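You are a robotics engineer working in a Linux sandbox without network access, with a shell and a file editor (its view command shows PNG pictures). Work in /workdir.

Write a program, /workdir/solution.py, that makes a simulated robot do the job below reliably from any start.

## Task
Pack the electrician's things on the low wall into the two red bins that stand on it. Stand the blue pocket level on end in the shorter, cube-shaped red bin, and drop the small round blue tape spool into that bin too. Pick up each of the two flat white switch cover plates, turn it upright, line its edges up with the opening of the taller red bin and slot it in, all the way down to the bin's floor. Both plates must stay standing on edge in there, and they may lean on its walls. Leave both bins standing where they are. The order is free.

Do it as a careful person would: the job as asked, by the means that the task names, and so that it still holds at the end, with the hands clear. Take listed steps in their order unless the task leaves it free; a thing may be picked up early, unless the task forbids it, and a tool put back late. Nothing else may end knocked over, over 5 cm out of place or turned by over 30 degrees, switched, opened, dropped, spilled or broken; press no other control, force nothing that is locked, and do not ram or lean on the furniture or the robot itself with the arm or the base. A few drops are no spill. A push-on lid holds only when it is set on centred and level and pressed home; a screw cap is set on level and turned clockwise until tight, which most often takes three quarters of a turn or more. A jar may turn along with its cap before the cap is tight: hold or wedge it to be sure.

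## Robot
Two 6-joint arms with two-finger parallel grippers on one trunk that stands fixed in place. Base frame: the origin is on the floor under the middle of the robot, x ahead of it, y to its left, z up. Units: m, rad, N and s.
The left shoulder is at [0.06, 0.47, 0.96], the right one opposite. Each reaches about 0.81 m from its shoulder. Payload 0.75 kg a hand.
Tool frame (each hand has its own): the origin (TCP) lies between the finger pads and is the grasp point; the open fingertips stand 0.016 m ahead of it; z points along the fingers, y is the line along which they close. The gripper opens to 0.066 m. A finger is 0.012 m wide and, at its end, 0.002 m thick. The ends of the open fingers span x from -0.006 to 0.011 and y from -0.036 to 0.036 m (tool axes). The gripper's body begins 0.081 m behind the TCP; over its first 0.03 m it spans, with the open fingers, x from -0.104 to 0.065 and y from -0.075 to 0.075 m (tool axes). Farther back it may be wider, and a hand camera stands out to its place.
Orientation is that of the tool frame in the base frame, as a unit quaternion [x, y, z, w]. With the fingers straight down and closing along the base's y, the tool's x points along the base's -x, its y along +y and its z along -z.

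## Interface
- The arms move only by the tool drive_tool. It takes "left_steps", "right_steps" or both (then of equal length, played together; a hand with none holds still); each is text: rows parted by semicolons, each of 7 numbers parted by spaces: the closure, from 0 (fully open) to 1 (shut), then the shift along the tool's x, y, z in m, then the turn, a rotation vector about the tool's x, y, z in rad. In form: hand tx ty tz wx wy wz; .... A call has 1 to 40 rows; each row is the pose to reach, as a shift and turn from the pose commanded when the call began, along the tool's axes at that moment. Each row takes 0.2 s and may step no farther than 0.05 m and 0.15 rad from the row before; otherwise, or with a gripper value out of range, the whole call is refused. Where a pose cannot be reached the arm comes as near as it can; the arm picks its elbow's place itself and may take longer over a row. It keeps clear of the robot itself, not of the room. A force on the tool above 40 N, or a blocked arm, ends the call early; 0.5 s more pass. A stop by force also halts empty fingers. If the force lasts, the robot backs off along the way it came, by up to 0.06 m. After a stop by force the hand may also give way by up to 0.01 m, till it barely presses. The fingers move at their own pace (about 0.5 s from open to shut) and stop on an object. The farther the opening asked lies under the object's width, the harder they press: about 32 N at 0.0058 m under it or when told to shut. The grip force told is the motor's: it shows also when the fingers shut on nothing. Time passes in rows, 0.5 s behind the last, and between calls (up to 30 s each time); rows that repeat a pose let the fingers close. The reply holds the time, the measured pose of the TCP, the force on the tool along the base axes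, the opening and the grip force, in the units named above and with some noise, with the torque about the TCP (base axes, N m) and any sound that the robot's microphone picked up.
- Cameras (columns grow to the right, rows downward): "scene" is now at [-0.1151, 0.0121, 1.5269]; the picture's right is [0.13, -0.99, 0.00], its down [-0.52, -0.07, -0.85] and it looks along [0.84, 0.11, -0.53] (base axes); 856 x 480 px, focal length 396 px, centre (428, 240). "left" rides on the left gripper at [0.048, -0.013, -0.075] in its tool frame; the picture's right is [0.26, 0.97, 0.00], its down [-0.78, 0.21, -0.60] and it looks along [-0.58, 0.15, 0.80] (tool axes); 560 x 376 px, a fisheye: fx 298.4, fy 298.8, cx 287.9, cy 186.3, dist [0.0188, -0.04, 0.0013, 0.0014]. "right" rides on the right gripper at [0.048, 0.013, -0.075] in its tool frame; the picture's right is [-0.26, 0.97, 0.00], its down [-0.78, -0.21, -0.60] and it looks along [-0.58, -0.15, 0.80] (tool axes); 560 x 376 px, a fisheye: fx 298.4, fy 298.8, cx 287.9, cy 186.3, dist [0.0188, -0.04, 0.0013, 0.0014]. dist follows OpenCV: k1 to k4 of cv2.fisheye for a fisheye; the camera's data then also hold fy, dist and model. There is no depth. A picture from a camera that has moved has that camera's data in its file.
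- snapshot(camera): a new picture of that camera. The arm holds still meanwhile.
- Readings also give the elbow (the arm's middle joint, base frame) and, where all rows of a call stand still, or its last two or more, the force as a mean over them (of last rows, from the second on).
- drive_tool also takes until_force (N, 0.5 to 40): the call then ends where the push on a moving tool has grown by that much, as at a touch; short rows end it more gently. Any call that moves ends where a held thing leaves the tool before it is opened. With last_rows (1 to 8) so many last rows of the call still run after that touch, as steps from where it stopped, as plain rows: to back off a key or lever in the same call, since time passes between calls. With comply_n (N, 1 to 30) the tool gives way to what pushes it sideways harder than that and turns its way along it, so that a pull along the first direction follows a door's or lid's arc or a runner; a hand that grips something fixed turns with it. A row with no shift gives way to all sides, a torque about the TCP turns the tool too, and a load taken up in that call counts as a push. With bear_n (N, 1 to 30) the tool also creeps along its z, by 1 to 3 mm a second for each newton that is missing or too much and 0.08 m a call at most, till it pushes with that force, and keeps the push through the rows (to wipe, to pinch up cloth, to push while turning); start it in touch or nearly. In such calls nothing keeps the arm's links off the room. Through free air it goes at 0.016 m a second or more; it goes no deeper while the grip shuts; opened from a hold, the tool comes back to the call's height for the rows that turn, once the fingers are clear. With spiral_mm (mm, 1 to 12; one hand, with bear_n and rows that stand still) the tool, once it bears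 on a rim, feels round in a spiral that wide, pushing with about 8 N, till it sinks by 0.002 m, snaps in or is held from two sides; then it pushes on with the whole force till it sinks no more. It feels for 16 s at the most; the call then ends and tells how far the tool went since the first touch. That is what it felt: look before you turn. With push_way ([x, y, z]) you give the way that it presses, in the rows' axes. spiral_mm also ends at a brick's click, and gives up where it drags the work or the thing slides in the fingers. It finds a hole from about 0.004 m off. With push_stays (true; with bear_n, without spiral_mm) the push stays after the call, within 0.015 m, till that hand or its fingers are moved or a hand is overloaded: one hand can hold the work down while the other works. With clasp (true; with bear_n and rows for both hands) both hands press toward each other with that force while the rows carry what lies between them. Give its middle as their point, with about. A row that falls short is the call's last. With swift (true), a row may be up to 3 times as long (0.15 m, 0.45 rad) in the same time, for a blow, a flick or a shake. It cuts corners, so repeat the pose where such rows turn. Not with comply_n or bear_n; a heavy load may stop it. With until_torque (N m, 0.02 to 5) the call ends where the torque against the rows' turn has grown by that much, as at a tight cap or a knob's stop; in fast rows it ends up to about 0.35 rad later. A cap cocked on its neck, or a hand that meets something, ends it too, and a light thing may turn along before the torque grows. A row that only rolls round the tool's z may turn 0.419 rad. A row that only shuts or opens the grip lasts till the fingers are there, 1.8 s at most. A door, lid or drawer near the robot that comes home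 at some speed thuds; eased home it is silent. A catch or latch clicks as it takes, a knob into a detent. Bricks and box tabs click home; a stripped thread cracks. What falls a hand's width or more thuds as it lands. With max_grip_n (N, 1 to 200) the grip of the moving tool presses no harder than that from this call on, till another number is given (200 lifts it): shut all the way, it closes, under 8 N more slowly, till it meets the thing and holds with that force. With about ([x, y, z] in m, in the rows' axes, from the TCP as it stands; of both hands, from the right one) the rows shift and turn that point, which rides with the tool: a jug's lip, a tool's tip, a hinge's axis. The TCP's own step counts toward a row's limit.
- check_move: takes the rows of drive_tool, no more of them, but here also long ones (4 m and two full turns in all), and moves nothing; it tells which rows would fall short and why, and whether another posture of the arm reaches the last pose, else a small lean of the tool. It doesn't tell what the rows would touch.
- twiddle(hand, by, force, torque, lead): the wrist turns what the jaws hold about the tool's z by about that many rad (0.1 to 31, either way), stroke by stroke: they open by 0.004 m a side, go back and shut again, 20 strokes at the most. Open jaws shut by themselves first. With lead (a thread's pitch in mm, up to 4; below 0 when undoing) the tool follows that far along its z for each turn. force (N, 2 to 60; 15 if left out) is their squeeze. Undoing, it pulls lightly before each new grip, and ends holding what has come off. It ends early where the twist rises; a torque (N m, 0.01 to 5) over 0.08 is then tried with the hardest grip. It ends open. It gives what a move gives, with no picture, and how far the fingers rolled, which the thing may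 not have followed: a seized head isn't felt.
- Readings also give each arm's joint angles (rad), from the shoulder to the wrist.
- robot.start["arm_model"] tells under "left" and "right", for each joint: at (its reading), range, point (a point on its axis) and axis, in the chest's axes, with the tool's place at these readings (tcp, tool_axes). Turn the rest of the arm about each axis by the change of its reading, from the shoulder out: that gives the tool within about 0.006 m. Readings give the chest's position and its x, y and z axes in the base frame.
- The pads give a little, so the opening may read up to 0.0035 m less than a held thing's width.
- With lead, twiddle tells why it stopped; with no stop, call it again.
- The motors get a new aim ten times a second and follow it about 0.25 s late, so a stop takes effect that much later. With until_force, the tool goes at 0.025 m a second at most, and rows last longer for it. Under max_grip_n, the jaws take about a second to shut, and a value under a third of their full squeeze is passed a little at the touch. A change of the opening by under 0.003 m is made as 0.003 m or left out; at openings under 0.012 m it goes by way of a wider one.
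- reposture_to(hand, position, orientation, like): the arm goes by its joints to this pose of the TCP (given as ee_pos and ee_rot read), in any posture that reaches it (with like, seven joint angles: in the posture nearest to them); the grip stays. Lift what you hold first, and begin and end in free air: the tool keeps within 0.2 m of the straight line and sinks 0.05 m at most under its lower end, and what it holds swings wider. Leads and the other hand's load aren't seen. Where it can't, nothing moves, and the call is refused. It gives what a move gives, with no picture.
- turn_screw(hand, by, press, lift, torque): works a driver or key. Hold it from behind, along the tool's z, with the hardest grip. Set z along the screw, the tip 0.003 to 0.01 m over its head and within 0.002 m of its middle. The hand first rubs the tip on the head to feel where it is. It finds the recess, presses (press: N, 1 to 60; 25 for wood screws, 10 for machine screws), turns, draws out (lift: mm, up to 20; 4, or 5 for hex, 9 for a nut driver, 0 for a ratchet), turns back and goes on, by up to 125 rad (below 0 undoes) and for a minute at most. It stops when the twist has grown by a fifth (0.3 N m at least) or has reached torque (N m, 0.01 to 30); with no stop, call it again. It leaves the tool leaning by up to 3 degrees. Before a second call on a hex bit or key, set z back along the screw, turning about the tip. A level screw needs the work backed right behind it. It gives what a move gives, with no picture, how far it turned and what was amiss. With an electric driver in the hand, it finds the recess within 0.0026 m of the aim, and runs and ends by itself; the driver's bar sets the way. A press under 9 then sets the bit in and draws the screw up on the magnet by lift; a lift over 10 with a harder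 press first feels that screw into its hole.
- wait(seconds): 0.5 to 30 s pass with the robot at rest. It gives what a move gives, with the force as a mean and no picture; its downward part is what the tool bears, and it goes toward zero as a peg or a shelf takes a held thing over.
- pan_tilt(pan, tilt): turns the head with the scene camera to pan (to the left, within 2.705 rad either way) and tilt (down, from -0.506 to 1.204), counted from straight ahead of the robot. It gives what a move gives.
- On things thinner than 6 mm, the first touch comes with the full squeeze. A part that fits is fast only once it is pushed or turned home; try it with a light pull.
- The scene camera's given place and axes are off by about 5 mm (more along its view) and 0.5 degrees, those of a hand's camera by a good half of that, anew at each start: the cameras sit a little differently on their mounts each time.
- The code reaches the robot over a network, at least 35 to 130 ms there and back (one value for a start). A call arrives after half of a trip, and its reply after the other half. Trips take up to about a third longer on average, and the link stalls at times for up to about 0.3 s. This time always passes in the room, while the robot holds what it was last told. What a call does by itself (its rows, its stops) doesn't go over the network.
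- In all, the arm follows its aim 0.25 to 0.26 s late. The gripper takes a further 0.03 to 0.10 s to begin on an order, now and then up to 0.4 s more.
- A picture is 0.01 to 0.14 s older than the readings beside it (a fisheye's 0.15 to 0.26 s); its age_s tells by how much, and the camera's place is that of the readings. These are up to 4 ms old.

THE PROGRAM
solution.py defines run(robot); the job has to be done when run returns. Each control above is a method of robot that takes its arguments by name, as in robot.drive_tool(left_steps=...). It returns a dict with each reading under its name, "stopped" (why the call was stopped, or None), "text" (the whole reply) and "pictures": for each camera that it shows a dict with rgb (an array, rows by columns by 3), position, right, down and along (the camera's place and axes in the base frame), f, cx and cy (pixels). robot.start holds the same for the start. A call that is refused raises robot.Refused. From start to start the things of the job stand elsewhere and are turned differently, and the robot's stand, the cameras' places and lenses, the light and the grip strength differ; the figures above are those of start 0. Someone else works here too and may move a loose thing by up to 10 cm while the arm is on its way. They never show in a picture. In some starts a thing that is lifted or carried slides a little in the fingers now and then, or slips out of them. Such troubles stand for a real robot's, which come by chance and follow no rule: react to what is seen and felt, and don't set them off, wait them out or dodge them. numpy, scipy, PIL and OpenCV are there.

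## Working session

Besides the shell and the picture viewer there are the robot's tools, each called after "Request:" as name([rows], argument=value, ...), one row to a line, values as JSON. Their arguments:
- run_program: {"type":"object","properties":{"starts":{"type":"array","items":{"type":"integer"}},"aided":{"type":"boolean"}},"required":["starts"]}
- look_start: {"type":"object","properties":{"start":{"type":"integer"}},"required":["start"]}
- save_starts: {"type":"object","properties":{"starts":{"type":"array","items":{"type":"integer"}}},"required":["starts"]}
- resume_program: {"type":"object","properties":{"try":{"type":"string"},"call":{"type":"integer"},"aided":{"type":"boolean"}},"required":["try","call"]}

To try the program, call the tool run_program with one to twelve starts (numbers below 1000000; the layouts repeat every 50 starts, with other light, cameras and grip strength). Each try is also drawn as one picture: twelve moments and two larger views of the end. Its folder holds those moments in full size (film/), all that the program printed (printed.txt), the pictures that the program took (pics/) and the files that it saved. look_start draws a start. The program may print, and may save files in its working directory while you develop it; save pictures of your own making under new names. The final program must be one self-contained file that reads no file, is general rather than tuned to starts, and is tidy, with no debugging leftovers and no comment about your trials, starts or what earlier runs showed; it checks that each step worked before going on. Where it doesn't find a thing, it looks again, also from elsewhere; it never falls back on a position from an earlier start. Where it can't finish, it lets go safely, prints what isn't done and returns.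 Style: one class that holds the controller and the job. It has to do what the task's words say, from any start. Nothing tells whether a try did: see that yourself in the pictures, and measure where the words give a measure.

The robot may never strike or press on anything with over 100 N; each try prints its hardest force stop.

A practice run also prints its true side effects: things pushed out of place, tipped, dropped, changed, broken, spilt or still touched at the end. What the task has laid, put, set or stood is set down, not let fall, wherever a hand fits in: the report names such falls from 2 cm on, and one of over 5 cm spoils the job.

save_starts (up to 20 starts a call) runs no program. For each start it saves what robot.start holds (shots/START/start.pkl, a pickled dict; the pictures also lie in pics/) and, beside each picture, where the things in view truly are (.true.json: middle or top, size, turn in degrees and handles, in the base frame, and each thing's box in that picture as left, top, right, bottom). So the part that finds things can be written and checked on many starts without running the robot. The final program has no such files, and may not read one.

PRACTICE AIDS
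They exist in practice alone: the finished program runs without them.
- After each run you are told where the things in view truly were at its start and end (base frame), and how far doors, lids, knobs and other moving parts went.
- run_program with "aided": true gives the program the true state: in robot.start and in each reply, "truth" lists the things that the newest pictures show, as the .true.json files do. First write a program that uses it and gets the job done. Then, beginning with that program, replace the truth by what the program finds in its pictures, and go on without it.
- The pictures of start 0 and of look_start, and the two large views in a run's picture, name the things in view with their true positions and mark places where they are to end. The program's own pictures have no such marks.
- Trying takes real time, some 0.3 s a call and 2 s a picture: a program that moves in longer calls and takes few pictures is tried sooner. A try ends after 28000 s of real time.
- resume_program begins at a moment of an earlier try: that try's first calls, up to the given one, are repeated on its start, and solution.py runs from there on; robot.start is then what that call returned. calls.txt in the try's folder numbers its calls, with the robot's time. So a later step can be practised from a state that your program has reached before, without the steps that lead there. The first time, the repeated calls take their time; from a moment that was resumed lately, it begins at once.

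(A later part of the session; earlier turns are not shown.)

```bash
cd /workdir/dev; sed -n 1,290p p4_exec.py
```

```text
    # ------------------------------------------------------------ keeping track of things

    def park(self, hand):
        if np.abs(self.parking(hand) - self.arms[hand].goal).max() > 0.2:
            self.travel(hand, self.parking(hand))

    def loose(self):
        return [thing for thing in self.things.values() if thing.model and not thing.holder and not thing.packed]

    def survey(self):
        """Finds the things that aren't where they were thought to be: with the head, then with the hands."""
        missing = self.loose()
        for thing in missing:
            if thing.pose is not None:
                thing.was_at = thing.pose
        for pan, tilt in HEAD_TURNS:
            self.order("pan_tilt", pan=pan, tilt=tilt)
            view = self.take("scene")
            if self.wall.pose is None:
                self.find_wall(view)
            report = self.fit(view).report
            missing = self.find(view, [thing for thing in missing if thing.pose is None or (
                report[thing.name].worst < 0.4 if report[thing.name].shown > 12 else thing.missed)])
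            if all(thing.searches > 1 for thing in missing):
                break
        if (pan, tilt) != HEAD_TURNS[0]:
            self.order("pan_tilt", pan=HEAD_TURNS[0][0], tilt=HEAD_TURNS[0][1])
        self.fence_off()
        for hand in HANDS:
            self.search(hand, [thing for thing in missing if thing.pose is None and thing.searches < 2])
        for thing in self.loose():
            thing.searches = 0 if thing.pose is not None else thing.searches + 1
            if thing.pose is not None and thing.was_at is not None:
                if thing.model.colour == "red":
                    self.carry_contents(thing)
                if thing.missed and apart(thing.pose, thing.was_at)[0] < 0.008:
                    thing.least -= 0.05
                    if thing.missed in HANDS and not self.held(thing.missed):
                        self.distrust(thing.missed)
            thing.missed = None
        self.fence_off()

    def search(self, hand, missing):
        """Looks along the wall for things with a hand's camera."""
        if not missing or self.held(hand):
            return
        for share in (0.9, 0.5, 0.1):
            spot = carried(self.wall.pose, np.array([WALL_WIDTH / 2, share * self.arms[hand].shoulder[1], 0]))
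            with suppress(Setback):
                self.travel(hand, self.viewpoint(hand, spot, 15, 0.33))
                missing = self.find(self.take(hand), missing)
            if not missing:
                break
        self.park(hand)

    def carry_contents(self, vessel):
        """What is packed goes along with a bin that has been found anew."""
        period = math.pi if vessel is self.tall else math.pi / 2
        turn = heading_of(vessel.pose[:3, 0]) - heading_of(vessel.was_at[:3, 0])
        vessel.pose = vessel.pose @ spin(Z, wrapped(turn, period) - turn)
        for thing in self.plates if vessel is self.tall else [self.level]:
            if thing.packed:
                self.stow(thing, thing.inside)

    def stow(self, thing, inside):
        """Notes where a thing stands in its bin."""
        thing.packed, thing.inside = True, inside
        self.put(thing, self.bin_for(thing).pose @ inside, [0] * 6)

    def bin_for(self, thing):
        return self.cube if thing.model.colour == "blue" else self.tall

    def play(self, thing):
        """How far a thing may have shifted and turned unnoticed: in the fingers, or on the wall."""
        if thing.holder:
            return [0.005, 0.0007, 0.005, 1 * DEG, 6 * DEG, 1 * DEG]
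        return [0.007, 0.007, 0, 0, 0, 5 * DEG]

    def reconsider(self, view, thing, seen):
        """Starts a thing afresh if it fits the picture clearly better nearby; tells whether it does."""
        pose, covariance = thing.pose, self.covariance.copy()
        if thing.holder:
            guesses = [pose @ frame(X * shift) for shift in (-0.015, 0.015, -0.035, 0.035)]
            widest = 6 if thing is self.level else 2
            guesses += [spin(Y, k * 16 * DEG) @ pose for k in range(-widest, widest + 1) if k]
        else:
            guesses = [frame(0.015 * way) @ pose for way in (X, -X, Y, -Y)]
        best = self.choose(view, thing, [pose, *guesses], self.play(thing))
        if best.worst > 0.65 and best.match * best.shown > 1.15 * seen.match * seen.shown:
            return True
        thing.pose, self.covariance = pose, covariance
        return False

    def confirm(self, camera, *things, trusting=False):
        return self.bear_out(self.take(camera), things, trusting)

    def bear_out(self, view, things, trusting=False):
        """Makes sure by a picture that the things are about where they are thought to be."""
        for thing in things:
            if thing.holder and not self.gripping(thing.holder):
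                raise Setback(f"the {thing.name} has slipped out of the fingers")
            if thing.holder:
                self.blur(thing.slot, np.multiply(self.play(thing), 0.2))
        report = self.fit(view).report
        for thing in things:
            seen = report[thing.name]
            if seen.shown < 13 or thing.holder and (trusting or thing is self.spool):
                continue
            if seen.worst > (0.6 if thing.holder else thing.least) or self.reconsider(view, thing, seen):
                continue
            if not thing.holder:
                thing.missed = view.camera
                raise Setback(f"the {thing.name} isn't where it was")
            if view.camera == thing.holder and seen.worst < 0.4 and seen.match < 0.6:
                seen = self.fit(self.take("scene")).report[thing.name]
                if seen.worst < 0.6 or seen.shown < 13:
                    raise Setback(f"the {thing.name} has turned in the fingers")
        return self.absorb(view)

    def gripping(self, hand):
        return self.reading[f"{hand}_finger_gap"] > 0.002

    def peer(self, hand, vessel):
        """Looks into a bin from above; gives the picture with a grid of rays through the opening."""
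        self.set_gap(hand, FULL_GAP)
        self.travel(hand, self.viewpoint(hand, vessel.pose[:3, 3] + Z * 0.04, 0, 0.18))
        view = self.confirm(hand, vessel)
        camera, steps = self.poses_in(view, self.state)[0], np.linspace(-0.46, 0.46, 80)
        spots = carried(vessel.pose, np.array(list(itertools.product(steps, steps, [0.5]))) * vessel.model.size)
        pixels = project(view.lens, camera, spots).reshape(len(steps), len(steps), 2)
        return Record(view=view, eye=camera[:3, 3], rays=unit(spots - camera[:3, 3]),
                      free=sampled(view.free, pixels) > 0.99, rgb=sampled(cv2.blur(view.image, (2, 2)), pixels))

    def calibrate(self, hand, *things):
        """Looks at things from two sides, which tells how far the arm is off its readings."""
        arm = self.arms[hand]
        if arm.calibrated:
            return
        middle = np.mean([thing.pose[:3, 3] for thing in things], axis=0)
        self.set_gap(hand, FULL_GAP)
        self.travel(hand, self.viewpoint(hand, middle, 30, 0.28, -10 * arm.side))
        self.look(hand)
        self.travel(hand, self.viewpoint(hand, middle, 5, 0.24, 15 * arm.side))
        view = self.take(hand)
        if any(thing is self.tall for thing in things):
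            self.choose(view, self.tall, [self.tall.pose, self.tall.pose @ spin(Z, math.pi / 2)], self.play(self.tall))
        self.bear_out(view, things)
        arm.calibrated = True

    def take_turn(self, hand):
        """Gets the other arm out of the way."""
        self.park(other_hand(hand))

    # ------------------------------------------------------------ picking up and setting down

    def arrive(self, hand, make_plan, *things, second_look=False):
        """Goes to the start of a plan, and plans again till a look from there bears the plan out."""
        for _ in range(4):
            plan = make_plan()
            if not plan:
                raise Setback(f"the {hand} hand finds no way to reach the {things[0].name}")
            before = [thing.pose for thing in things]
            if not self.held(hand) and self.arms[hand].gap != plan.gap:
                self.set_gap(hand, plan.gap)
            self.travel(hand, plan.q)
            self.confirm(hand, *things)
            if second_look:
                self.confirm("scene", things[-1])
            changes = np.array([apart(pose, thing.pose) for pose, thing in zip(before, things)])
            if np.all(changes < (0.005, 4 * DEG)):
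                plan.relative = [inverse(before[0]) @ pose for pose in plan.poses]
                return plan
        raise Setback(f"the {things[0].name} doesn't stay put")

    def back_out(self, hand):
        """Leaves a tight place by the way noted for it; if that is out of reach, upward from the shoulder."""
        arm = self.arms[hand]
        if arm.way_out and not self.trace(hand, subdivided([self.tool_at(hand, arm.goal), *arm.way_out], 0.016, 0.1), arm.goal):
            arm.way_out = [self.tool_at(hand, arm.goal - [0, lift, 0, 0, 0, 0]) for lift in (0.04, 0.08, 0.12)]
        while arm.way_out:
            self.follow(hand, arm.way_out[:1], 0.06)
            del arm.way_out[0]

    def pick(self, hand, thing, make_plan):
        """Takes hold of a thing by a plan, looking on the way in, and lifts it."""
        camera = "scene" if thing.model is MODELS["plate"] else hand
        plan = self.arrive(hand, make_plan, thing, second_look=camera != hand)
        *approach, grasp = plan.relative
        self.arms[hand].way_out, thing.touched = plan.poses[-2::-1], True
        for stops, speed in (([*approach, between(approach[-1], grasp, 0.55)], 0.08), ([grasp], 0.04)):
            before = thing.pose
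            self.follow(hand, [thing.pose @ stop for stop in stops], speed)
            self.confirm(camera, thing)
            if apart(before, thing.pose)[0] > 0.005:
                raise Setback(f"the {thing.name} has shifted")
        self.settle(hand, 0.003)
        for force in thing.model.squeezes:
            self.set_gap(hand, 0, max_grip_n=force)
        if not thing.model.grips[0] < self.reading[f"{hand}_finger_gap"] < thing.model.grips[1]:
            self.set_gap(hand, plan.gap)
            raise Setback(f"the fingers didn't close on the {thing.name}")
        thing.lay_at = thing.pose @ plan.end
        self.put(thing, self.seated(thing, inverse(self.tool(hand)) @ thing.lay_at),
                 [0.002, 0.0005, 0.002, 1 * DEG, 3 * DEG, 1 * DEG], hand)
        self.arms[hand].way_out = []
        self.follow(hand, [self.stand_off(hand, self.tool(hand), Z * 0.035)], 0.05)
        self.confirm(camera, thing)

    def seated(self, thing, pose):
        """A thing's pose in the hand once the fingers have squared it and centred it."""
        faces = pose[:3, 2 if thing.model is MODELS["plate"] else 1]
        if thing is self.spool:
            faces = unit(Y - pose[1, 2] * pose[:3, 2])
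        squared = frame(turn=np.cross(faces * np.sign(faces[1]), Y)) @ pose
        return frame(-Y * squared[1, 3]) @ squared

    def lower(self, hand, target, path, looks=(), feel=0.0):
        """Takes the load along a path in a target's frame, looking before some of its stops.

        With feel it goes up to that much further, till the arm falls behind its aim because
        the load stands. An arm that stays behind well before the end has met something.
        """
        load, arm, end = self.held(hand), self.arms[hand], path[-1][2, 3]
        if feel:
            path = path[:-1] + [frame(Z * height) @ path[-1] for height in np.arange(0.012, -feel - 0.001, -0.004)]
        for k, stop in enumerate(path):
            if k in looks:
                self.confirm(hand, target, load, trusting=load is not self.level)
            arm.way_out.insert(0, self.tool_at(hand, arm.goal))
            goal = target.pose @ stop @ inverse(load.pose)
            self.follow(hand, [goal], 0.05)
            if stop[2, 3] > end + 0.01:
                self.settle(hand, 0.0038)
            behind = self.tool(hand)[2, 3] - goal[2, 3]
            left = behind + stop[2, 3] - end
            if behind > 0.007:
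                self.follow(hand, [frame(Z * (behind - 0.003)) @ goal], 0.05)
                if left > 0.025:
                    raise Setback(f"the {load.name} has met something on its way down")
            if behind > 0.0038 and left < 0.025:
                return

    def release(self, hand, gap):
        """Opens the fingers; the load is then a thing of the room again."""
        load = self.held(hand)
        pose = self.place(load)
        self.set_gap(hand, gap)
        self.put(load, pose, [0.003] * 3 + [2 * DEG] * 3)
        return load

    def put_in(self, hand, plan, looks, feel=0.0):
        """Lowers the load into a bin and lets go. One that slips out on the way down is looked for in the bin, too."""
        try:
            self.lower(hand, self.bin_for(self.held(hand)), plan.path, looks, feel)
        except Setback:
            if self.gripping(hand):
                raise
        self.stow(self.release(hand, plan.gap), plan.path[-1])

    def lay_down(self, hand, *places, **options):
        """Lays the load on the wall, at the best of some places."""
        load = self.held(hand)
        plan = self.arrive(hand, lambda: self.plan_laying(hand, *places, **options), load)
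        self.lower(hand, self.wall, plan.path)
        self.release(hand, plan.gap)
        spot = (*load.pose[:2, 3], WALL_TOP + load.model.size[2] / 2)
        self.put(load, frame(spot, Z * heading_of(load.pose[:3, 0])), self.play(load))
        self.arms[hand].way_out = plan.poses[-1:]
        self.back_out(hand)
        self.confirm(hand, load)

    def put_back(self, hand):
        """Lays a load that can't be packed now down about where it was picked up."""
        x, y = self.held(hand).lay_at[:2, 3]
        self.lay_down(hand, costs((0.022, 0.03, 0.042, 0.056, 0.07), 0.05, x - self.wall.pose[0, 3]),
                      costs(y + np.array([0, -0.015, 0.015, -0.04, 0.04, -0.08, 0.08]), 0.05, y))

    # ------------------------------------------------------------ the level and the spool

    def pack_level(self):
        hand, level, cube = "left", self.level, self.cube
        self.take_turn(hand)
        if not level.packed:
            self.calibrate(hand, level, cube)
            if not level.holder:
                if level.touched:
                    self.find_side(hand)
                self.pick(hand, level, lambda: self.plan_level(hand))
                if hoist := self.plan_hoist(hand):
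```

```bash
cd /workdir/dev; sed -n 290,560p p4_exec.py; cat p5_run.py; cat x4.py
```

```text
                if hoist := self.plan_hoist(hand):
                    self.follow(hand, hoist.poses, 0.1)
            plan = self.arrive(hand, lambda: self.plan_standing(hand, level.pose), cube, level, second_look=True)
            self.put_in(hand, plan, (2, 3), feel=0.016)
            self.arms[hand].way_out = [self.stand_off(hand, self.tool(hand), -0.06 * self.tool(hand)[:3, 2])]
            self.back_out(hand)
        self.find_standing(self.peer(hand, cube).view)

    def find_side(self, hand):
        """Finds out which of its sides the level lies on, once it has been handled."""
        level, found = self.level, []
        x, y, heading = *level.pose[:2, 3], heading_of(level.pose[:3, 0])
        self.travel(hand, self.viewpoint(hand, level.pose[:3, 3], 5, 0.2))
        view = self.take(hand)
        for level.model in MODELS["level"], MODELS["level on its side"]:
            lying = frame((x, y, WALL_TOP + level.model.size[2] / 2), Z * heading)
            found.append((self.trial(view, level, lying, self.play(level)), level.model))
        best, level.model = max(found, key=lambda pair: pair[0].score)
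        self.put(level, best.pose, self.play(level))
        self.absorb(view)

    def find_standing(self, view):
        """Makes sure that the level is in the cube bin, and finds out how it stands there."""
        level, cube, spread = self.level, self.cube, [0.003, 0.003, 0.001] + [3 * DEG] * 3
        stood, length = cube.pose @ level.inside, level.model.size[0]
        if self.choose(view, level, [stood], spread).match < 0.5:
            foot = np.array([*carried(stood, X * length / 2)[:2], WALL_TOP + BIN_FLOOR])
            guesses = [stood]
            for heading, roll in itertools.product(np.arange(0, 360, 20) * DEG, (0, math.pi / 2)):
                way, spot = cube.pose[:3, :2].T @ spin(Z, heading)[:3, 0], carried(inverse(cube.pose), foot)[:2]
                reach = np.min((cube.model.size[:2] / 2 - 0.016 - spot * np.sign(way)) / (np.abs(way) + 1e-6))
                guesses.append(frame(foot, Z * heading) @ spin(Y, math.atan2(reach, cube.model.size[2]))
                               @ frame(Z * length / 2) @ hanging(roll))
            if self.choose(view, level, guesses, spread).match < 0.4:
                level.packed, level.pose = False, None
                raise Setback("the level isn't seen in the cube bin")
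        level.inside = inverse(cube.pose) @ level.pose

    def relay_spool(self):
        """The right hand moves the spool to where the left one reaches it."""
        hand, spool = "right", self.spool
        self.take_turn(hand)
        self.calibrate(hand, *[thing for thing in (self.tall, spool) if thing.pose is not None and not thing.holder])
        if not spool.holder:
            self.pick(hand, spool, lambda: self.plan_spool(hand, spool.pose))
        self.lay_down(hand, costs((0.04, 0.055), 0.05, 0.055), costs(np.arange(-0.04, 0.13, 0.02), 0.01, 0.06),
                      for_other=True)

    def pack_spool(self):
        hand, spool, cube = "left", self.spool, self.cube
        if spool.holder == "right" or not (spool.holder or spool.packed or self.plan_spool(hand, spool.pose)):
            self.relay_spool()
        self.take_turn(hand)
        if not spool.packed:
            self.calibrate(hand, cube)
            if not spool.holder:
                self.pick(hand, spool, lambda: self.plan_spool(hand, spool.pose))
            self.put_in(hand, self.arrive(hand, lambda: self.plan_drop(hand), cube, spool), (2,))
            spool.pose = None
            self.back_out(hand)
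        inside = self.peer(hand, cube)
        if self.level.packed:
            self.find_standing(inside.view)
            beside = np.isinf(first_hit(placed(self.level.model.body, self.level.pose), inside.eye, inside.rays, 0.004))
            inside.free &= beside.reshape(inside.free.shape)
        if np.mean(inside.free & (tinge("blue", cv2.blur(inside.rgb, (3, 3))) > 0)) < 0.012:
            spool.packed = False
            raise Setback("the spool isn't seen in the cube bin")

    # ------------------------------------------------------------ the plates

    def stroke(self, hand, plate, hold):
        """Slides a plate under two fingertips, one stroke of the way to where it can be pinched."""
        plan = self.arrive(hand, lambda: self.plan_sliding(hand, plate, hold), plate)
        self.arms[hand].way_out = plan.poses[:1]
        self.follow(hand, [frame(Z * 0.008) @ plate.pose @ plan.hold])
        self.confirm(hand, plate)
        self.follow(hand, [frame(-Z * 0.004) @ plate.pose @ plan.hold], 0.025)
        self.confirm(hand, plate)
        start, grip = plate.pose, inverse(plate.pose) @ self.tool(hand)
        grip = frame((*grip[:2, 3], plan.hold[2, 3] - 0.004)) @ frame(turn=turn_of(grip))
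        self.arms[hand].way_out = [self.stand_off(hand, plan.finish @ grip, Z * 0.044)]
        self.follow(hand, [between(start, plan.finish, share) @ grip for share in np.linspace(0, 1, 6)[1:]], 0.05)
        self.back_out(hand)
        view = self.take(hand)
        guesses = [frame(plan.finish[:3, 3], turn_of(between(start, plan.finish, share))) for share in (1, 0.8, 0.55)]
        if self.choose(view, plate, guesses + [start], self.play(plate)).worst < 0.5:
            plate.missed = hand
            raise Setback(f"the {plate.name} didn't slide as planned")
        self.absorb(view)

    def fetch_plate(self, hand, plate):
        """Slides a plate's end out over the wall's edge and pinches it there."""
        slotting = self.plan_slotting(hand, plate, self.plate_holds())
        if not slotting:
            raise Setback(f"no way found to slot the {plate.name} in")
        for _ in range(8):
            if self.plan_pickup(hand, plate, plate.pose, slotting.hold):
                return self.pick(hand, plate, lambda: self.plan_pickup(hand, plate, plate.pose, slotting.hold, 0.002))
            self.stroke(hand, plate, slotting.hold)
        raise Setback(f"the {plate.name} doesn't get to the wall's edge")

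    def turn_upright(self, hand, plate):
        """Turns a plate upright well beside its bin. If it has shifted in the fingers, the head finds out how."""
        slotting = self.plan_slotting(hand, plate, [(0, inverse(plate.pose))])
        if not slotting:
            self.put_back(hand)
            raise Setback(f"the {plate.name} can't be slotted in as it is held")
        self.travel(hand, self.beside_bin(hand, slotting, costs(range(-60, 106, 15), 0.00002, 15)))
        view = self.take(hand)
        self.blur(plate.slot, np.multiply(self.play(plate), 0.2))
        if not self.gripping(hand) or self.fit(view).report[plate.name].worst > 0.6:
            self.bear_out(view, [plate])
            return
        guesses = [spin(Y, angle * DEG) @ frame(Z * out) @ plate.pose for angle in range(-96, 97, 16) for out in (0, 0.01)]
        for heading in (55, 80, 30):
            self.travel(hand, self.beside_bin(hand, slotting, costs((heading - 12, heading, heading + 12), 0.0003, heading)))
            view, before = self.take("scene"), plate.pose
            seen = self.choose(view, plate, guesses, self.play(plate))
            if seen.worst > 0.6 and seen.shown > 20:
                self.absorb(view)
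                return
            plate.pose = before

    def pack_plate(self, plate):
        hand, tall = "right", self.tall
        self.take_turn(hand)
        if not plate.packed:
            self.calibrate(hand, tall, plate)
            if not plate.holder:
                self.fetch_plate(hand, plate)
            self.turn_upright(hand, plate)
            plan = self.arrive(hand, lambda: self.plan_slotting(hand, plate, [(0, inverse(plate.pose))]), tall, plate,
                               second_look=True)
            self.put_in(hand, plan, (2, 4))
            plate.stand = plan.stand
            above = self.stand_off(hand, self.tool(hand), Z * 0.055)
            self.arms[hand].way_out = [above, self.stand_off(hand, above, Z * 0.01 - 0.04 * self.toward(hand, above))]
            self.back_out(hand)
        self.find_slotted(self.peer(hand, tall), plate)

    def find_slotted(self, inside, plate):
        """Makes sure that a plate is in the tall bin, and finds out how it has come to rest.

        Its likely poses are drawn and compared with what the picture shows beyond the plate before it.
        """
        tall, half, (turn, aside, lean) = self.tall, plate.model.size / 2, plate.stand
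        earlier = [other.inside for other in self.plates if other.packed and other is not plate]
        walls = first_hit(placed(tall.model.body, tall.pose), inside.eye, inside.rays)
        top = abs(spin(Z, turn)[:2, 1] @ tall.model.size[:2]) / 2 - BIN_WALL - 1.3 * half[2]

        def detail(picture):
            picture = picture.reshape(inside.free.shape)
            return ((cv2.GaussianBlur(picture, None, 0.8) - cv2.GaussianBlur(picture, None, 4)) * inside.free).ravel()

        def drawn(poses):
            """How plates would look: fading downward, with a dark slot, and with a light or a dark top edge."""
            pictures, nearest = np.zeros((2, len(walls))), walls
            for pose in poses:
                hit = first_hit(placed(plate.model.body, tall.pose @ pose), inside.eye, inside.rays)
                spots = carried(inverse(tall.pose @ pose), inside.eye + np.minimum(hit, 1)[:, None] * inside.rays)
                slot = np.all(np.abs(spots[:, :2]) < (0.008, 0.004), axis=1)
                shades = 1 - np.outer((0, 0.7), spots[:, 0] < 0.0001 - half[0])
                pictures = np.where(hit < nearest, (0.62 - 7 * spots[:, 0] - 1.3 * slot) * shades, pictures)
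                nearest = np.minimum(nearest, hit)
            return np.array([detail(picture) for picture in pictures])

        def resting(foot, side, skew, layer):
            tilt = abs(side) * math.asin((side * (top - 2.1 * half[2] * layer) - foot) / (2 * half[0]))
            return self.slotted(turn + skew * DEG, foot, tilt)

        known = drawn(earlier)
        explain = np.linalg.pinv(known)

        def novel(details):
            return unit(details - details @ explain @ known)

        seen = novel(detail(np.sqrt(inside.rgb[..., 1])))
        ways = costs((-3, 0, 3), 0.002), costs(range(len(earlier) + 1), 0)
        outcomes = choices(costs(aside + np.linspace(-0.015, 0.015, 13), 3, aside), costs((-1, 0, 1), 0.04, np.sign(lean)), *ways)
        for side in (-1, 1):
            outcomes += choices({side * (0.004 - top): 0.03, side * (0.009 - top): 0.03}, {side: 0}, *ways)
        poses = [(cost, resting(*choice)) for cost, choice in outcomes]
        score, best = max(((np.max(novel(drawn([*earlier, pose])) @ seen) - cost, pose) for cost, pose in poses
                           if all(apart(pose, other)[0] > 0.004 for other in earlier)), key=lambda pair: pair[0])
        rgb = cv2.blur(inside.rgb, (3, 3))
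        if score < 0.11 or np.mean(inside.free & (rgb[..., 1] > 0.55 * (rgb[..., 0] + 5))) < 0.02:
            plate.packed, plate.pose = False, None
            raise Setback(f"the {plate.name} isn't seen in the tall bin")
        self.stow(plate, best)

    # ------------------------------------------------------------ the job

    def prepare(self):
        for hand in HANDS:
            self.swing(hand, self.parking(hand))
            self.sight_fingers(hand)
        self.survey()

    def recover(self):
        """Gets the hands out of tight places and finds out where the things are."""
        self.order("wait", seconds=1.0)
        for hand in HANDS:
            load = self.held(hand)
            if load and not self.gripping(hand):
                load.pose = load.holder = None
            if self.held(hand) and not self.arms[hand].way_out:
                self.arms[hand].way_out = [self.stand_off(hand, self.tool(hand), Z * 0.02)]
            self.back_out(hand)
            if not self.held(hand):
                if self.arms[hand].gap == 0:
                    self.set_gap(hand, FULL_GAP)
                self.park(hand)
        self.survey()
        if any(self.held(hand) and self.bin_for(self.held(hand)).pose is None for hand in HANDS):
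            self.clear_hands()
            self.survey()

    def persist(self, step, tries):
        """Tries a step till it works, looking at everything afresh after each setback."""
        for _ in range(tries):
            try:
                if self.upset and self.wall.pose is not None:
                    self.recover()
                self.upset = False
                step()
                return
            except (Setback, self.robot.Refused) as setback:
                print(f"Setback: {setback}")
                self.upset = True

    def pack(self, thing):
        for needed in (self.bin_for(thing), thing):
            if needed.pose is None and not needed.packed:
                raise Setback(f"the {needed.name} isn't found")
        if thing is self.level:
            self.pack_level()
        elif thing is self.spool:
            self.pack_spool()
        else:
            self.pack_plate(thing)
        thing.done = True

    def empty_hands(self):
        for hand in HANDS:
            if self.held(hand):
                self.put_back(hand)

    def clear_hands(self):
        self.empty_hands()
        for hand in HANDS:
            self.park(hand)

    def work(self):
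        """The level goes in before the spool, which would lie in its way; the plate nearer to its bin before the other."""
        self.persist(self.prepare, 3)
        for last_round in (False, True):
            plates = sorted(self.plates, key=lambda plate: math.inf if plate.pose is None else -plate.pose[1, 3])
            for thing in (self.level, self.spool, *plates):
                if not thing.done and (thing is not self.spool or self.level.done or last_round):
                    self.persist(partial(self.pack, thing), 5)
                    self.persist(self.empty_hands, 3)
        self.persist(self.clear_hands, 3)
        for thing in (self.level, self.spool, *self.plates):
            if not (thing.done and thing.packed):
                print(f"Not done: the {thing.name} isn't packed.")
            elif thing is not self.spool and slant_of(thing.pose) > 30 * DEG:
                print(f"The {thing.name} is in its bin, but has come to lean by over 30 degrees.")


def run(robot):
    Packer(robot).work()
def experiment(P): P.work()
```

```bash
cd /workdir/dev; cat off.py; cat rel.py; cat t47.py; cat harness.py | head -120
```

```text
import pickle,sys,json,copy
exec(open('/workdir/dev/p1_base.py').read()+open('/workdir/dev/p2_ctrl.py').read()+open('/workdir/dev/p3_job.py').read()+open('/workdir/dev/p4_exec.py').read()+open('/workdir/dev/devtools.py').read())
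np.set_printoptions(precision=2,suppress=True,linewidth=200)
class Fake:
    Refused=Exception
    def __init__(s,st): s.start=st
def load(run):
    import glob
    L=pickle.load(open(glob.glob(f'/workdir/runs/{run}'+('' if 'start' in run else '*')+'/log.pkl')[0],'rb'))
    for r in L['views']:
        r['view'].image=r['view'].image.astype(np.float32); r['view'].free=r['view'].free.astype(np.float32)
    return L
def restore(L,r):
    P=Packer(Fake(L['start'])); P.reading=r['reading']; P.state=r['state'].copy(); P.covariance=r['cov'].copy()
    for k,(p,h) in r['things'].items(): P.things[k].pose=p; P.things[k].holder=h
    return P
def truthlist(v): return v.truth if isinstance(v.truth,list) else (v.truth or {}).get('things',[])
def at(run,n):
    L=run if isinstance(run,dict) else load(run); r=[r for r in L['views'] if r['n']==n][0]; P=restore(L,r); v=r['view']; P.angles=v.joints
    for k,x in r.get('extra',{}).items(): P.things[k].packed=x['packed']; P.things[k].inside=x['inside']; P.things[k].stand=x['stand']
    for h in HANDS: P.arms[h].goal=v.joints[h]
    P.fence_off()
    return P,v
import pickle,numpy as np
def show(robot,tag):
    r=robot.snapshot(camera='right'); t=r['truth']; t=t if isinstance(t,list) else t['things']
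    b=[k for k in t if k['name']=='tall parts bin' and 'centre' in k]
    print(tag,[(k['centre'],k.get('yaw')) for k in t if 'plate' in k['name'] and k['centre'][2]>.9],b and b[0]['centre'])
def run(robot):
    L=pickle.load(open(f'/workdir/runs/{RUN}/log.pkl','rb'))
    show(robot,'before')
    for e in [e for e in L['log'] if e['n']>CALL][:3]:
        r=getattr(robot,e['control'])(**e['args']); show(robot,'after %d %s'%(e['n'],r['right_ee_pos']))
exec(open('off.py').read())
import glob,os,time
for d in sorted(glob.glob('/workdir/runs/02[5-7]_start*')):
    L=load(os.path.basename(d))
    rs=[r for r in L['views'] if r['things']['level'][1]=='left']
    P,v=at(L,rs[0]['n']); P.arms['left'].gap=0
    t=time.time(); p=P.plan_hoist('left')
    if not p: print(os.path.basename(d),None); continue
    lv=[x@P.level.pose for x in [P.tool('left')]+p.poses]
    q=P.trace('left',subdivided([P.tool('left')]+p.poses,.016,.1),P.arms['left'].goal)[-1]; P.arms['left'].goal=q
    s=P.plan_standing('left',P.level.pose); r=P.route('left',q,s.q)
    print(os.path.basename(d)[4:],'cl %.3f'%p.clearance,[(int(x[0,3]*1e3),int(x[2,3]*1e3),int(wrapped(heading_of(x[:3,0])-math.pi/2,math.pi)/DEG),int(x[2,0]*57)) for x in lv],[int(carried(P.tool_at('left',x),P.level.pose[:3,3])[2]*1e3) for x in r],'%.1fs'%(time.time()-t))

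VERBOSE=False
import builtins
_LOG=open('debug.txt','w')
def dbg(*a):
    builtins.print(*a,file=_LOG); _LOG.flush()
def print(*a):
    dbg(*a); builtins.print(*a)
class Dev(Packer):
    def __init__(s,robot):
        super().__init__(robot); s.log=[]; s.n=0; s.calls=0; s.truth=None; s.t0=time.time(); s.views=[]
    def order(s,control,**a):
        try: r=super().order(control,**a)
        except s.robot.Refused as e:
            s.calls+=1; dbg('   REFUSED',s.calls,control,str(e)[:200]); raise
        s.calls+=1
        if 'truth' in r and control=='snapshot': s.truth=r['truth']
        if control!='snapshot':
            s.log.append(dict(n=s.calls,control=control,args=a,reply={k:v for k,v in r.items() if k not in('pictures','truth')},
              goal={h:s.arms[h].goal.copy() for h in HANDS},ways={h:s.arms[h].ways.copy() for h in HANDS},trim={h:s.arms[h].trim.copy() for h in HANDS},held={h:bool(s.held(h)) for h in HANDS}))
            if r.get('stopped'): dbg('   STOP',s.calls,r['stopped'])
            if 'sound' in r.get('text','').lower() or 'thud' in r.get('text',''): dbg('   SOUND',s.calls,[l for l in r['text'].split('\n') if 'sound' in l.lower() or 'thud' in l])
        return r
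    def take(s,camera):
        v=super().take(camera); s.n+=1; v.n=s.n; v.truth=s.truth
        s.views.append(dict(n=s.n,view=Record(**{**v.__dict__,'image':v.image.astype(np.float16),'free':v.free.astype(np.float16)}),state=s.state.copy(),cov=s.covariance.copy(),things={k:(None if t.pose is None else t.pose.copy(),t.holder) for k,t in s.things.items()},
            extra={k:dict(packed=t.packed,inside=t.inside,stand=t.stand) for k,t in s.things.items()},reading={k:v for k,v in s.reading.items() if k not in('pictures','truth')}))
        return v
    def fit(s,view,only=None):
        r=super().fit(view,only); s.last=r; return r
    def absorb(s,view):
        super().absorb(view); r=s.last
        cv2.imwrite('v%02d_%s.jpg'%(view.n,view.camera),overlay(s,view,r.report,1.3),[1,88])
        cmp={n:(d,y) for n,d,y,k,t in compare(s,s.true(view))}
        dbg(' v%02d c%d %s sur %.0f'%(view.n,s.calls,view.camera,r.surprise),' '.join('%s %.2f/%d%s;'%(n[:4],q.worst,q.shown,' (%.0f,%.0f,%.0f,%.0f°)'%(*cmp[n][0],cmp[n][1]) if n in cmp else '') for n,q in r.report.items() if q.shown>3))
        return view
    def true(s,view):
        return view.truth if isinstance(view.truth,list) else (view.truth or {}).get('things',[]) if view.truth else []
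    def peer(s,h,vessel):
        r=super().peer(h,vessel)
        tr=[k for k in s.true(r.view) if 'centre' in k and k['name'] in TRUE_NAME.values() and np.linalg.norm(k['centre'][:2]-vessel.pose[:2,3])<.06]
        dbg('   TRUTH v%d'%r.view.n,[(k['name'][:8],tuple(float(x) for x in np.round(k['centre'],3)),k.get('yaw')) for k in tr])
        s.inside=r
        return r
    def find_slotted(s,inside,plate):
        super().find_slotted(inside,plate); T=plate.inside
        tr=[carried(inverse(s.tall.pose),np.array(k['centre'])-np.array(b['centre'])+s.tall.pose[:3,3]) for k in s.true(inside.view) if 'plate' in k['name'] and k['centre'][2]>.9 for b in s.true(inside.view) if b['name']=='tall parts bin' and 'centre' in b]
        dbg('   SLOTTED',plate.name,'planned',np.round(np.array(plate.stand)*[1/DEG,1e3,1/DEG]),'est',np.round(T[:3,3]*1e3),'lean %.0f'%(slant_of(T)/DEG),'true',*[np.round(t*1e3) for t in tr])
    def choose(s,v,t,poses,spread):
        r=super().choose(v,t,poses,spread)
        if t.holder and len(poses)>20: dbg('   SHOWN v%d %.2f/%.2f/%d'%(v.n,r.match,r.worst,r.shown))
        if t.packed: dbg('   LEVEL of %d match %.2f worst %.2f shown %d lean %.0f'%(len(poses),r.match,r.worst,r.shown,math.acos(min(1,abs(r.pose[2,0])))/DEG))
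        return r
    def pack_spool(s):
        s.inside=None
        try: super().pack_spool()
        finally:
            if s.inside: dbg('   SPOOL blue %.3f'%np.mean(s.inside.free&(tinge("blue",cv2.blur(s.inside.rgb,(3,3)))>0)))
    def follow(s,h,poses,speed=.08):
        super().follow(h,poses,speed)
        if VERBOSE: s.err(h,'c%d'%s.calls)
    def reconsider(s,v,t,m):
        p=t.pose; r=super().reconsider(v,t,m)
        dbg('   RECONSIDER v%d'%v.n,t.name,'%.2f/%.2f/%d'%(m.match,m.worst,m.shown),r,'moved %.0f mm %.0f°'%(apart(p,t.pose)[0]*1e3,apart(p,t.pose)[1]/DEG))
        return r
    def route(s,h,a,b):
        r=super().route(h,a,b)
        if s.held(h): dbg('   ROUTE',[tuple(int(x) for x in carried(s.tool_at(h,q),s.held(h).pose[:3,3])*1e3) for q in [a]+r])
        return r
    def distrust(s,h):
        dbg('   DISTRUST',h); super().distrust(h)
    def release(s,h,g):
        s.err(h,'release'); return super().release(h,g)
    def set_gap(s,h,g,**o):
        super().set_gap(h,g,**o); dbg('   c%d gap %.3f -> %.4f'%(s.calls,g,s.reading[h+'_finger_gap']))
    def arrive(s,h,mk,*th,**o):
        def m():
            t=time.time(); p=mk(); dbg('  PLAN',th[0].name,'%.1fs'%(time.time()-t),p and ('cl %.4f'%p.clearance,np.round(p.q,2),getattr(p,'choice',''),'hold %.0f'%(heading_of(p.hold[:3,2])/DEG) if hasattr(p,'stand') else '')); return p
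        return super().arrive(h,m,*th,**o)
    def err(s,h,tag=''):
        a=s.tool(h); b=s.tool_at(h,s.arms[h].goal)
        dbg('   %s %s at %s err %s %.1f° F %s gap %.4f'%(tag,h,np.round(a[:3,3],4),np.round((a-b)[:3,3]*1e3,1),apart(a,b)[1]/DEG,s.reading[h+'_contact_force'],s.reading[h+'_finger_gap']))
    def dump(s):
        pickle.dump(dict(log=s.log,views=s.views,start={k:v for k,v in s.robot.start.items() if k not in('pictures','truth')}),open('log.pkl','wb'))
        print('calls',s.calls,'pictures',s.n,'real %.0f s'%(time.time()-s.t0),'sim',s.reading['time_s'])
        dbg('offsets',np.round(s.state[18:30]/DEG,1))

def run(robot):
    P=Dev(robot)
    try: experiment(P)
    except Exception: print(traceback.format_exc())
    P.dump()
```

```bash
cd /workdir/dev; cat t36.py; cat ed.py; cat sum.sh; ls ../runs | tail -25
```

```text
exec(open('off.py').read())
import glob,re
np.set_printoptions(precision=0,suppress=True,linewidth=200)
F=[]
for run in sorted(sum([glob.glob(f'../runs/{a}*') for a in sys.argv[1:]],[])):
    try: L=pickle.load(open(run+'/log.pkl','rb'))
    except Exception: continue
    P=Packer(Fake(L['start'])); txt=open(run+'/debug.txt').read()
    for e in L['log']:
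        for h in HANDS:
            r=e['reply']
            if h+'_joint angles' in r and (h+'_steps' in e['args']): F.append((r[h+'_joint angles'][3]-P.arms[h].crook,np.linalg.norm(r[h+'_contact_force'])))
    V=L['views']
    for i,r in enumerate(V):
        if i==0 or 'extra' not in r: continue
        for name in ('first plate','second plate'):
            x=r['extra'][name]
            if x['packed'] and not V[i-1]['extra'][name]['packed'] and V[i-1]['things'][name][1]:
                # release pose by estimate
                rel=[e for e in L['log'] if e['held']['right'] and e['reply']['time_s']<r['reading']['time_s']]
                e=rel[-2]; P=restore(L,r); P.reading=e['reply']; q=P.read_joints('right')
                k=i
                grip=V[i-1]['things'][name][0]; P2=restore(L,V[i-1]); v=V[i-1]['view']; v.image=v.image.astype(np.float32); v.free=v.free.astype(np.float32); P2.angles=v.joints
                res=P2.fit(v); grip=P2.corrected(P2.things[name],res.state); tall=P2.corrected(P2.tall,res.state)
                turn,aside,lean=x['stand']; s=np.sign(lean)
                T=spin(Z,-turn)@inverse(tall)@P2.tool_at('right',q,res.state)@grip
                foot=carried(T,X*.057); low=min(carried(T,np.array([[.057,.035,0],[.057,-.035,0]]))[:,2])+.0635
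                j=next((j for j in range(i,len(V)) if f'TRUTH v{V[j]["n"]} ' in txt),None)
                if j is None: continue
                tl=truthlist(V[j]['view']); b=[k for k in tl if k['name']=='tall parts bin' and 'centre' in k][0]
                B=frame(b['centre'],Z*(heading_of(tall[:3,0])+wrapped(b['yaw']*DEG-heading_of(tall[:3,0]),math.pi)+turn))
                out=['(%.0f,%.0f)'%tuple(carried(inverse(B),np.array(k['centre']))[1:]*[s*1e3,1e3]) for k in tl if 'plate' in k['name'] and k['centre'][2]>.9]
                second=all(r['extra'][n]['packed'] for n in ('first plate','second plate'))
                print(run[8:].ljust(12),'2nd' if second else '1st','S' if abs(math.sin(turn))>.9 else 'L' if abs(math.sin(turn))<.1 else 'D','plan foot %3.0f lean %2.0f | rel foot %5.1f lean %4.1f skew %4.1f inplane %4.1f low %4.1f | '%(aside*s*1e3,abs(lean)/DEG,foot[1]*s*1e3,-math.asin(T[1,0])*s/DEG,wrapped(heading_of(T[:3,1]),math.pi)/DEG,math.asin(T[0,0])/DEG,low*1e3),*out)
F=np.array(F)
for a in np.arange(.1,1,.1):
    m=(F[:,0]>=a)&(F[:,0]<a+.1)
    if m.any(): print('bend %.1f n %d median %.0f p95 %.0f max %.0f'%(a,m.sum(),np.median(F[m,1]),np.percentile(F[m,1],95),F[m,1].max()))
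def sub(f,old,new,count=1):
    s=open(f).read(); assert old in s,(f,old); open(f,'w').write(s.replace(old,new,count))
def cut(f,a,b,new):
    s=open(f).read(); i=s.index(a); j=s.index(b,i) if b else len(s); open(f,'w').write(s[:i]+new+s[j:])
#!/bin/bash
# slotting outcomes of runs
for d in "$@"; do echo "== $(basename $d)"; grep -E "TRUTH.*switch|SLOTTED|Setback|SHOWN|DISTRUST|RECONS|STOP|REFUSED|Trace|Error" $d/debug.txt | sed "s/'switch c', //g; s/('tall par'/(bin/; s/  */ /g" | uniq | head -${N:-14} | cut -c1-${W:-150}; done
026_start70
026_start77
026_start78
027_start101
027_start102
027_start105
027_start106
027_start107
027_start109
027_start110
027_start111
027_start112
027_start127
028_start109
028_start113
028_start114
028_start115
028_start116
028_start119
028_start121
028_start22
028_start23
028_start27
029_start115
030_start115
```

```bash
cd /workdir/dev; python3 t36.py 025 026 027 028 2>&1 | grep " 1st " | sed 's/skew.*low/low/' | sort -k16 -n | cut -c1-110
```

```text
025_start17  1st L plan foot  -2 lean  6 | rel foot   1.3 lean  6.3 low  2.8 |  (17,-9)
027_start109 1st L plan foot   2 lean  6 | rel foot   3.9 lean  6.5 low 12.1 |  (19,-8)
028_start116 1st L plan foot   2 lean  6 | rel foot   4.9 lean  6.4 low 12.1 |  (10,-6)
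027_start107 1st L plan foot   2 lean  6 | rel foot   5.1 lean  6.2 low 13.8 |  (22,-7)
028_start119 1st L plan foot   2 lean  6 | rel foot   2.7 lean  6.7 low 15.1 |  (21,-8)
027_start102 1st L plan foot   2 lean  6 | rel foot   3.1 lean  6.8 low 16.4 |  (18,-8)
026_start53  1st L plan foot   2 lean  6 | rel foot   4.6 lean  6.6 low 16.9 |  (8,-6)
027_start105 1st S plan foot   7 lean  6 | rel foot  10.5 lean  6.2 low 17.9 |  (28,-7)
028_start23  1st L plan foot   2 lean  6 | rel foot   2.0 lean  6.8 low 18.6 |  (18,-8)
026_start54  1st L plan foot   2 lean  6 | rel foot   3.8 lean  6.5 low 18.7 |  (21,-8)
028_start115 1st L plan foot   2 lean  6 | rel foot   2.6 lean  6.9 low 18.8 |  (-2,-17)
028_start113 1st L plan foot   2 lean  6 | rel foot   2.4 lean  7.1 low 19.3 |  (22,-8)
028_start121 1st L plan foot   2 lean  6 | rel foot   6.0 lean  6.2 low 23.4 |  (21,-8)
026_start50  1st L plan foot   2 lean  6 | rel foot   2.9 lean  6.9 low 24.1 |  (16,-9)
026_start68  1st L plan foot   2 lean  6 | rel foot   4.3 lean  6.6 low 24.3 |  (23,-7)
028_start22  1st L plan foot   2 lean  8 | rel foot   3.9 lean  8.6 low 24.7 |  (17,-9)
027_start106 1st L plan foot   2 lean  6 | rel foot   3.3 lean  6.7 low 25.2 |  (16,-10)
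025_start18  1st L plan foot   2 lean  6 | rel foot   5.2 lean  6.9 low 25.4 |  (21,-8)
028_start109 1st L plan foot   2 lean  6 | rel foot   4.1 lean  6.8 low 25.7 |  (20,-8)
025_start25  1st L plan foot   2 lean  6 | rel foot   5.3 lean  6.5 low 25.8 |  (19,-8)
027_start101 1st L plan foot   2 lean 10 | rel foot   7.4 lean 10.1 low 29.3 |  (25,-7)
026_start29  1st S plan foot   7 lean  6 | rel foot  11.9 lean  6.1 low 29.5 |  (28,-7)
026_start70  1st L plan foot   2 lean  8 | rel foot   6.9 lean  8.1 low 29.8 |  (22,-7)
028_start114 1st S plan foot   7 lean  8 | rel foot  11.3 lean  8.0 low 30.6 |  (31,-7)
025_start78  1st S plan foot   7 lean  6 | rel foot   9.3 lean  6.8 low 31.0 |  (27,-7)
027_start111 1st L plan foot   2 lean  6 | rel foot   6.8 lean  6.5 low 31.2 |  (24,-7)
027_start112 1st S plan foot   7 lean  6 | rel foot  11.4 lean  6.3 low 32.4 |  (24,-8)
027_start110 1st L plan foot   2 lean  6 | rel foot   4.4 lean  7.0 low 32.8 |  (21,-8)
026_start78  1st S plan foot   7 lean  6 | rel foot   9.2 lean  7.0 low 33.6 |  (24,-8)
025_start20  1st L plan foot   2 lean  8 | rel foot   9.7 lean  8.3 low 36.3 |  (29,-6)
025_start29  1st S plan foot   7 lean  8 | rel foot  12.4 lean  7.9 low 38.7 |  (26,-8)
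025_start28  1st S plan foot   7 lean  8 | rel foot  12.0 lean  8.2 low 39.3 |  (25,-8)
026_start77  1st L plan foot   2 lean  8 | rel foot   7.8 lean  7.8 low 39.4 |  (30,-6)
025_start22  1st L plan foot   2 lean  8 | rel foot   6.1 lean  8.5 low 39.8 |  (17,-9)
027_start127 1st L plan foot   2 lean  8 | rel foot   8.5 lean  7.8 low 39.8 |  (27,-6)
028_start27  1st L plan foot   2 lean  6 | rel foot   8.2 lean  6.1 low 39.9 |  (-2,-17)
```

```bash
cd /workdir/dev; grep -n -B3 -A6 "ROUTE.*1101" ../runs/028_start116/debug.txt | cut -c1-260; grep -h -A2 "PLAN cube" ../runs/02[78]_start*/debug.txt | grep ROUTE | cut -c1-200
```

```text
29-   c78 gap 0.000 -> 0.0502
30- v18 c81 left sur 1 tall 0.95/35 (6,1,1,0°); spoo 0.87/101 (7,1,-1,0°);
31-  PLAN cube bin 0.9s ('cl 0.0065', array([ 0.07,  0.32,  1.33,  0.18,  1.23, -0.65]), '', '')
32:   ROUTE [(602, -18, 913), (500, 405, 1101), (560, 405, 1001)]
33-   STOP 82 stopped (left hand): the held thing left the tool; the commanded pose is now the measured one
34-   SOUND 82 ['heard: thud']
35-Setback: the left arm was stopped: stopped (left hand): the held thing left the tool; the commanded pose is now the measured one
36-   SOUND 83 ['heard: thud']
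37-   c84 gap 0.066 -> 0.0658
38- v19 c91 scene sur 1 wall 0.97/40; tall 0.93/61; cube 0.94/47 (5,2,0,-0°); leve 0.89/25 (6,2,-0,36°); firs 0.88/35 (5,-2,-0,0°); seco 0.70/35 (7,-1,-0,-1°);
   ROUTE [(560, 211, 917), (563, 211, 990), (567, 227, 1019), (570, 269, 1040), (573, 310, 1055), (576, 352, 1067), (580, 393, 1075), (583, 393, 1079), (586, 393, 1070)]
   ROUTE [(561, 125, 912), (557, 152, 1041), (553, 285, 1075), (549, 418, 1074), (544, 418, 1002)]
   ROUTE [(593, 237, 914), (594, 237, 1007), (595, 261, 1042), (596, 307, 1064), (597, 354, 1077), (598, 401, 1070)]
   ROUTE [(575, 53, 913), (572, 88, 1041), (570, 259, 1075), (567, 431, 1074), (564, 431, 1001)]
   ROUTE [(580, 215, 916), (585, 252, 1008), (589, 290, 1043), (594, 328, 1065), (598, 365, 1077), (603, 403, 1070)]
   ROUTE [(570, 92, 912), (570, 123, 1041), (570, 277, 1075), (570, 431, 1074), (570, 431, 1001)]
   ROUTE [(554, 282, 915), (559, 282, 988), (565, 282, 1018), (570, 301, 1039), (576, 334, 1055), (582, 366, 1066), (587, 398, 1075), (593, 430, 1079), (598, 462, 1070)]
   ROUTE [(551, 87, 912), (554, 87, 918), (557, 184, 935), (560, 305, 962), (563, 427, 1002)]
   ROUTE [(564, 131, 906), (569, 131, 926), (574, 131, 947), (579, 163, 967), (584, 216, 988), (589, 269, 1009), (594, 322, 1029), (599, 375, 1050), (604, 428, 1070)]
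   ROUTE [(554, -21, 913), (556, 95, 935), (558, 212, 957), (560, 329, 979), (562, 447, 1002)]
   ROUTE [(592, 237, 918), (596, 280, 1009), (601, 323, 1043), (605, 367, 1065), (609, 410, 1077), (614, 453, 1070)]
   ROUTE [(551, -30, 911), (560, 84, 982), (568, 200, 1005), (577, 316, 1015), (585, 431, 1002)]
   ROUTE [(557, 282, 913), (568, 282, 1006), (578, 303, 1042), (589, 344, 1064), (600, 385, 1077), (611, 426, 1070)]
   ROUTE [(614, 428, 1063), (613, 428, 1064), (613, 427, 1065), (612, 427, 1067), (611, 426, 1070)]
   ROUTE [(557, 96, 912), (560, 128, 1007), (563, 288, 1035), (567, 449, 1040), (570, 449, 1002)]
   ROUTE [(585, 208, 917), (586, 208, 995), (587, 208, 1025), (588, 254, 1047), (589, 304, 1062), (590, 355, 1073), (591, 406, 1079), (592, 457, 1070)]
   ROUTE [(584, 35, 912), (576, 35, 917), (568, 147, 934), (560, 288, 962), (551, 429, 1002)]
   ROUTE [(572, 88, 913), (567, 88, 918), (562, 186, 935), (556, 308, 963), (551, 429, 1002)]
   ROUTE [(568, 265, 914), (575, 265, 999), (581, 273, 1032), (588, 309, 1055), (594, 345, 1070), (600, 381, 1078), (607, 418, 1070)]
   ROUTE [(579, 101, 913), (504, 438, 1032), (564, 438, 1002)]
   ROUTE [(542, 311, 915), (547, 311, 989), (553, 311, 1018), (559, 336, 1039), (564, 377, 1055), (570, 419, 1067), (575, 460, 1075), (581, 501, 1079), (587, 543, 1070)]
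   ROUTE [(609, 143, 913), (595, 143, 918), (581, 248, 935), (567, 378, 963), (553, 509, 1001)]
   ROUTE [(573, 235, 1007), (582, 291, 1064), (591, 347, 1082), (600, 403, 1087), (609, 458, 1070)]
   ROUTE [(572, 201, 1009), (575, 229, 1052), (579, 257, 1068), (582, 285, 1079), (586, 314, 1085), (589, 342, 1087), (593, 370, 1085), (597, 398, 1070)]
   ROUTE [(564, -1, 910), (563, 37, 1040), (562, 232, 1075), (561, 427, 1073), (561, 427, 1002)]
   ROUTE [(572, 247, 1006), (578, 292, 1058), (584, 336, 1076), (591, 381, 1085), (597, 425, 1087), (603, 469, 1070)]
   ROUTE [(569, 100, 913), (568, 100, 918), (568, 199, 935), (567, 322, 963), (566, 445, 1002)]
   ROUTE [(567, 192, 1011), (565, 222, 1060), (563, 252, 1078), (561, 282, 1086), (559, 312, 1087), (557, 342, 1070)]
   ROUTE [(592, 25, 913), (592, 57, 1041), (593, 218, 1076), (593, 379, 1074), (594, 379, 1002)]
   ROUTE [(580, 229, 1004), (582, 245, 1044), (584, 261, 1059), (587, 278, 1070), (589, 294, 1078), (591, 310, 1083), (593, 327, 1086), (596, 343, 1086), (598, 359, 1084), (600, 375, 1070)]
   ROUTE [(602, -18, 913), (500, 405, 1101), (560, 405, 1001)]
   ROUTE [(571, 219, 1002), (572, 251, 1055), (572, 283, 1074), (573, 315, 1084), (574, 348, 1086), (574, 380, 1070)]
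   ROUTE [(531, -34, 910), (532, 5, 1040), (533, 207, 1075), (534, 409, 1073), (535, 409, 1002)]
   ROUTE [(576, 267, 1005), (582, 267, 1063), (588, 306, 1081), (594, 356, 1087), (600, 406, 1070)]
   ROUTE [(548, 60, 912), (552, 94, 1041), (556, 266, 1075), (560, 437, 1074), (564, 437, 1002)]
   ROUTE [(573, 205, 1004), (578, 226, 1027), (582, 247, 1037), (587, 268, 1044), (591, 289, 1051), (596, 310, 1056), (600, 331, 1061), (605, 352, 1066), (609, 373, 1070)]
   ROUTE [(579, 43, 913), (574, 125, 935), (570, 208, 957), (566, 291, 979), (562, 374, 1001)]
   ROUTE [(562, 258, 1005), (566, 281, 1053), (570, 304, 1071), (575, 327, 1081), (579, 350, 1086), (583, 374, 1086), (587, 397, 1070)]
   ROUTE [(557, -37, 912), (557, -37, 962), (496, 429, 1032), (556, 429, 1002)]
   ROUTE [(578, 309, 1005), (579, 339, 1046), (580, 368, 1063), (581, 397, 1074), (581, 426, 1081), (582, 455, 1085), (583, 484, 1087), (584, 514, 1085), (585, 543, 1070)]
   ROUTE [(606, 138, 912), (591, 138, 918), (575, 243, 934), (560, 375, 962), (545, 506, 1001)]
```

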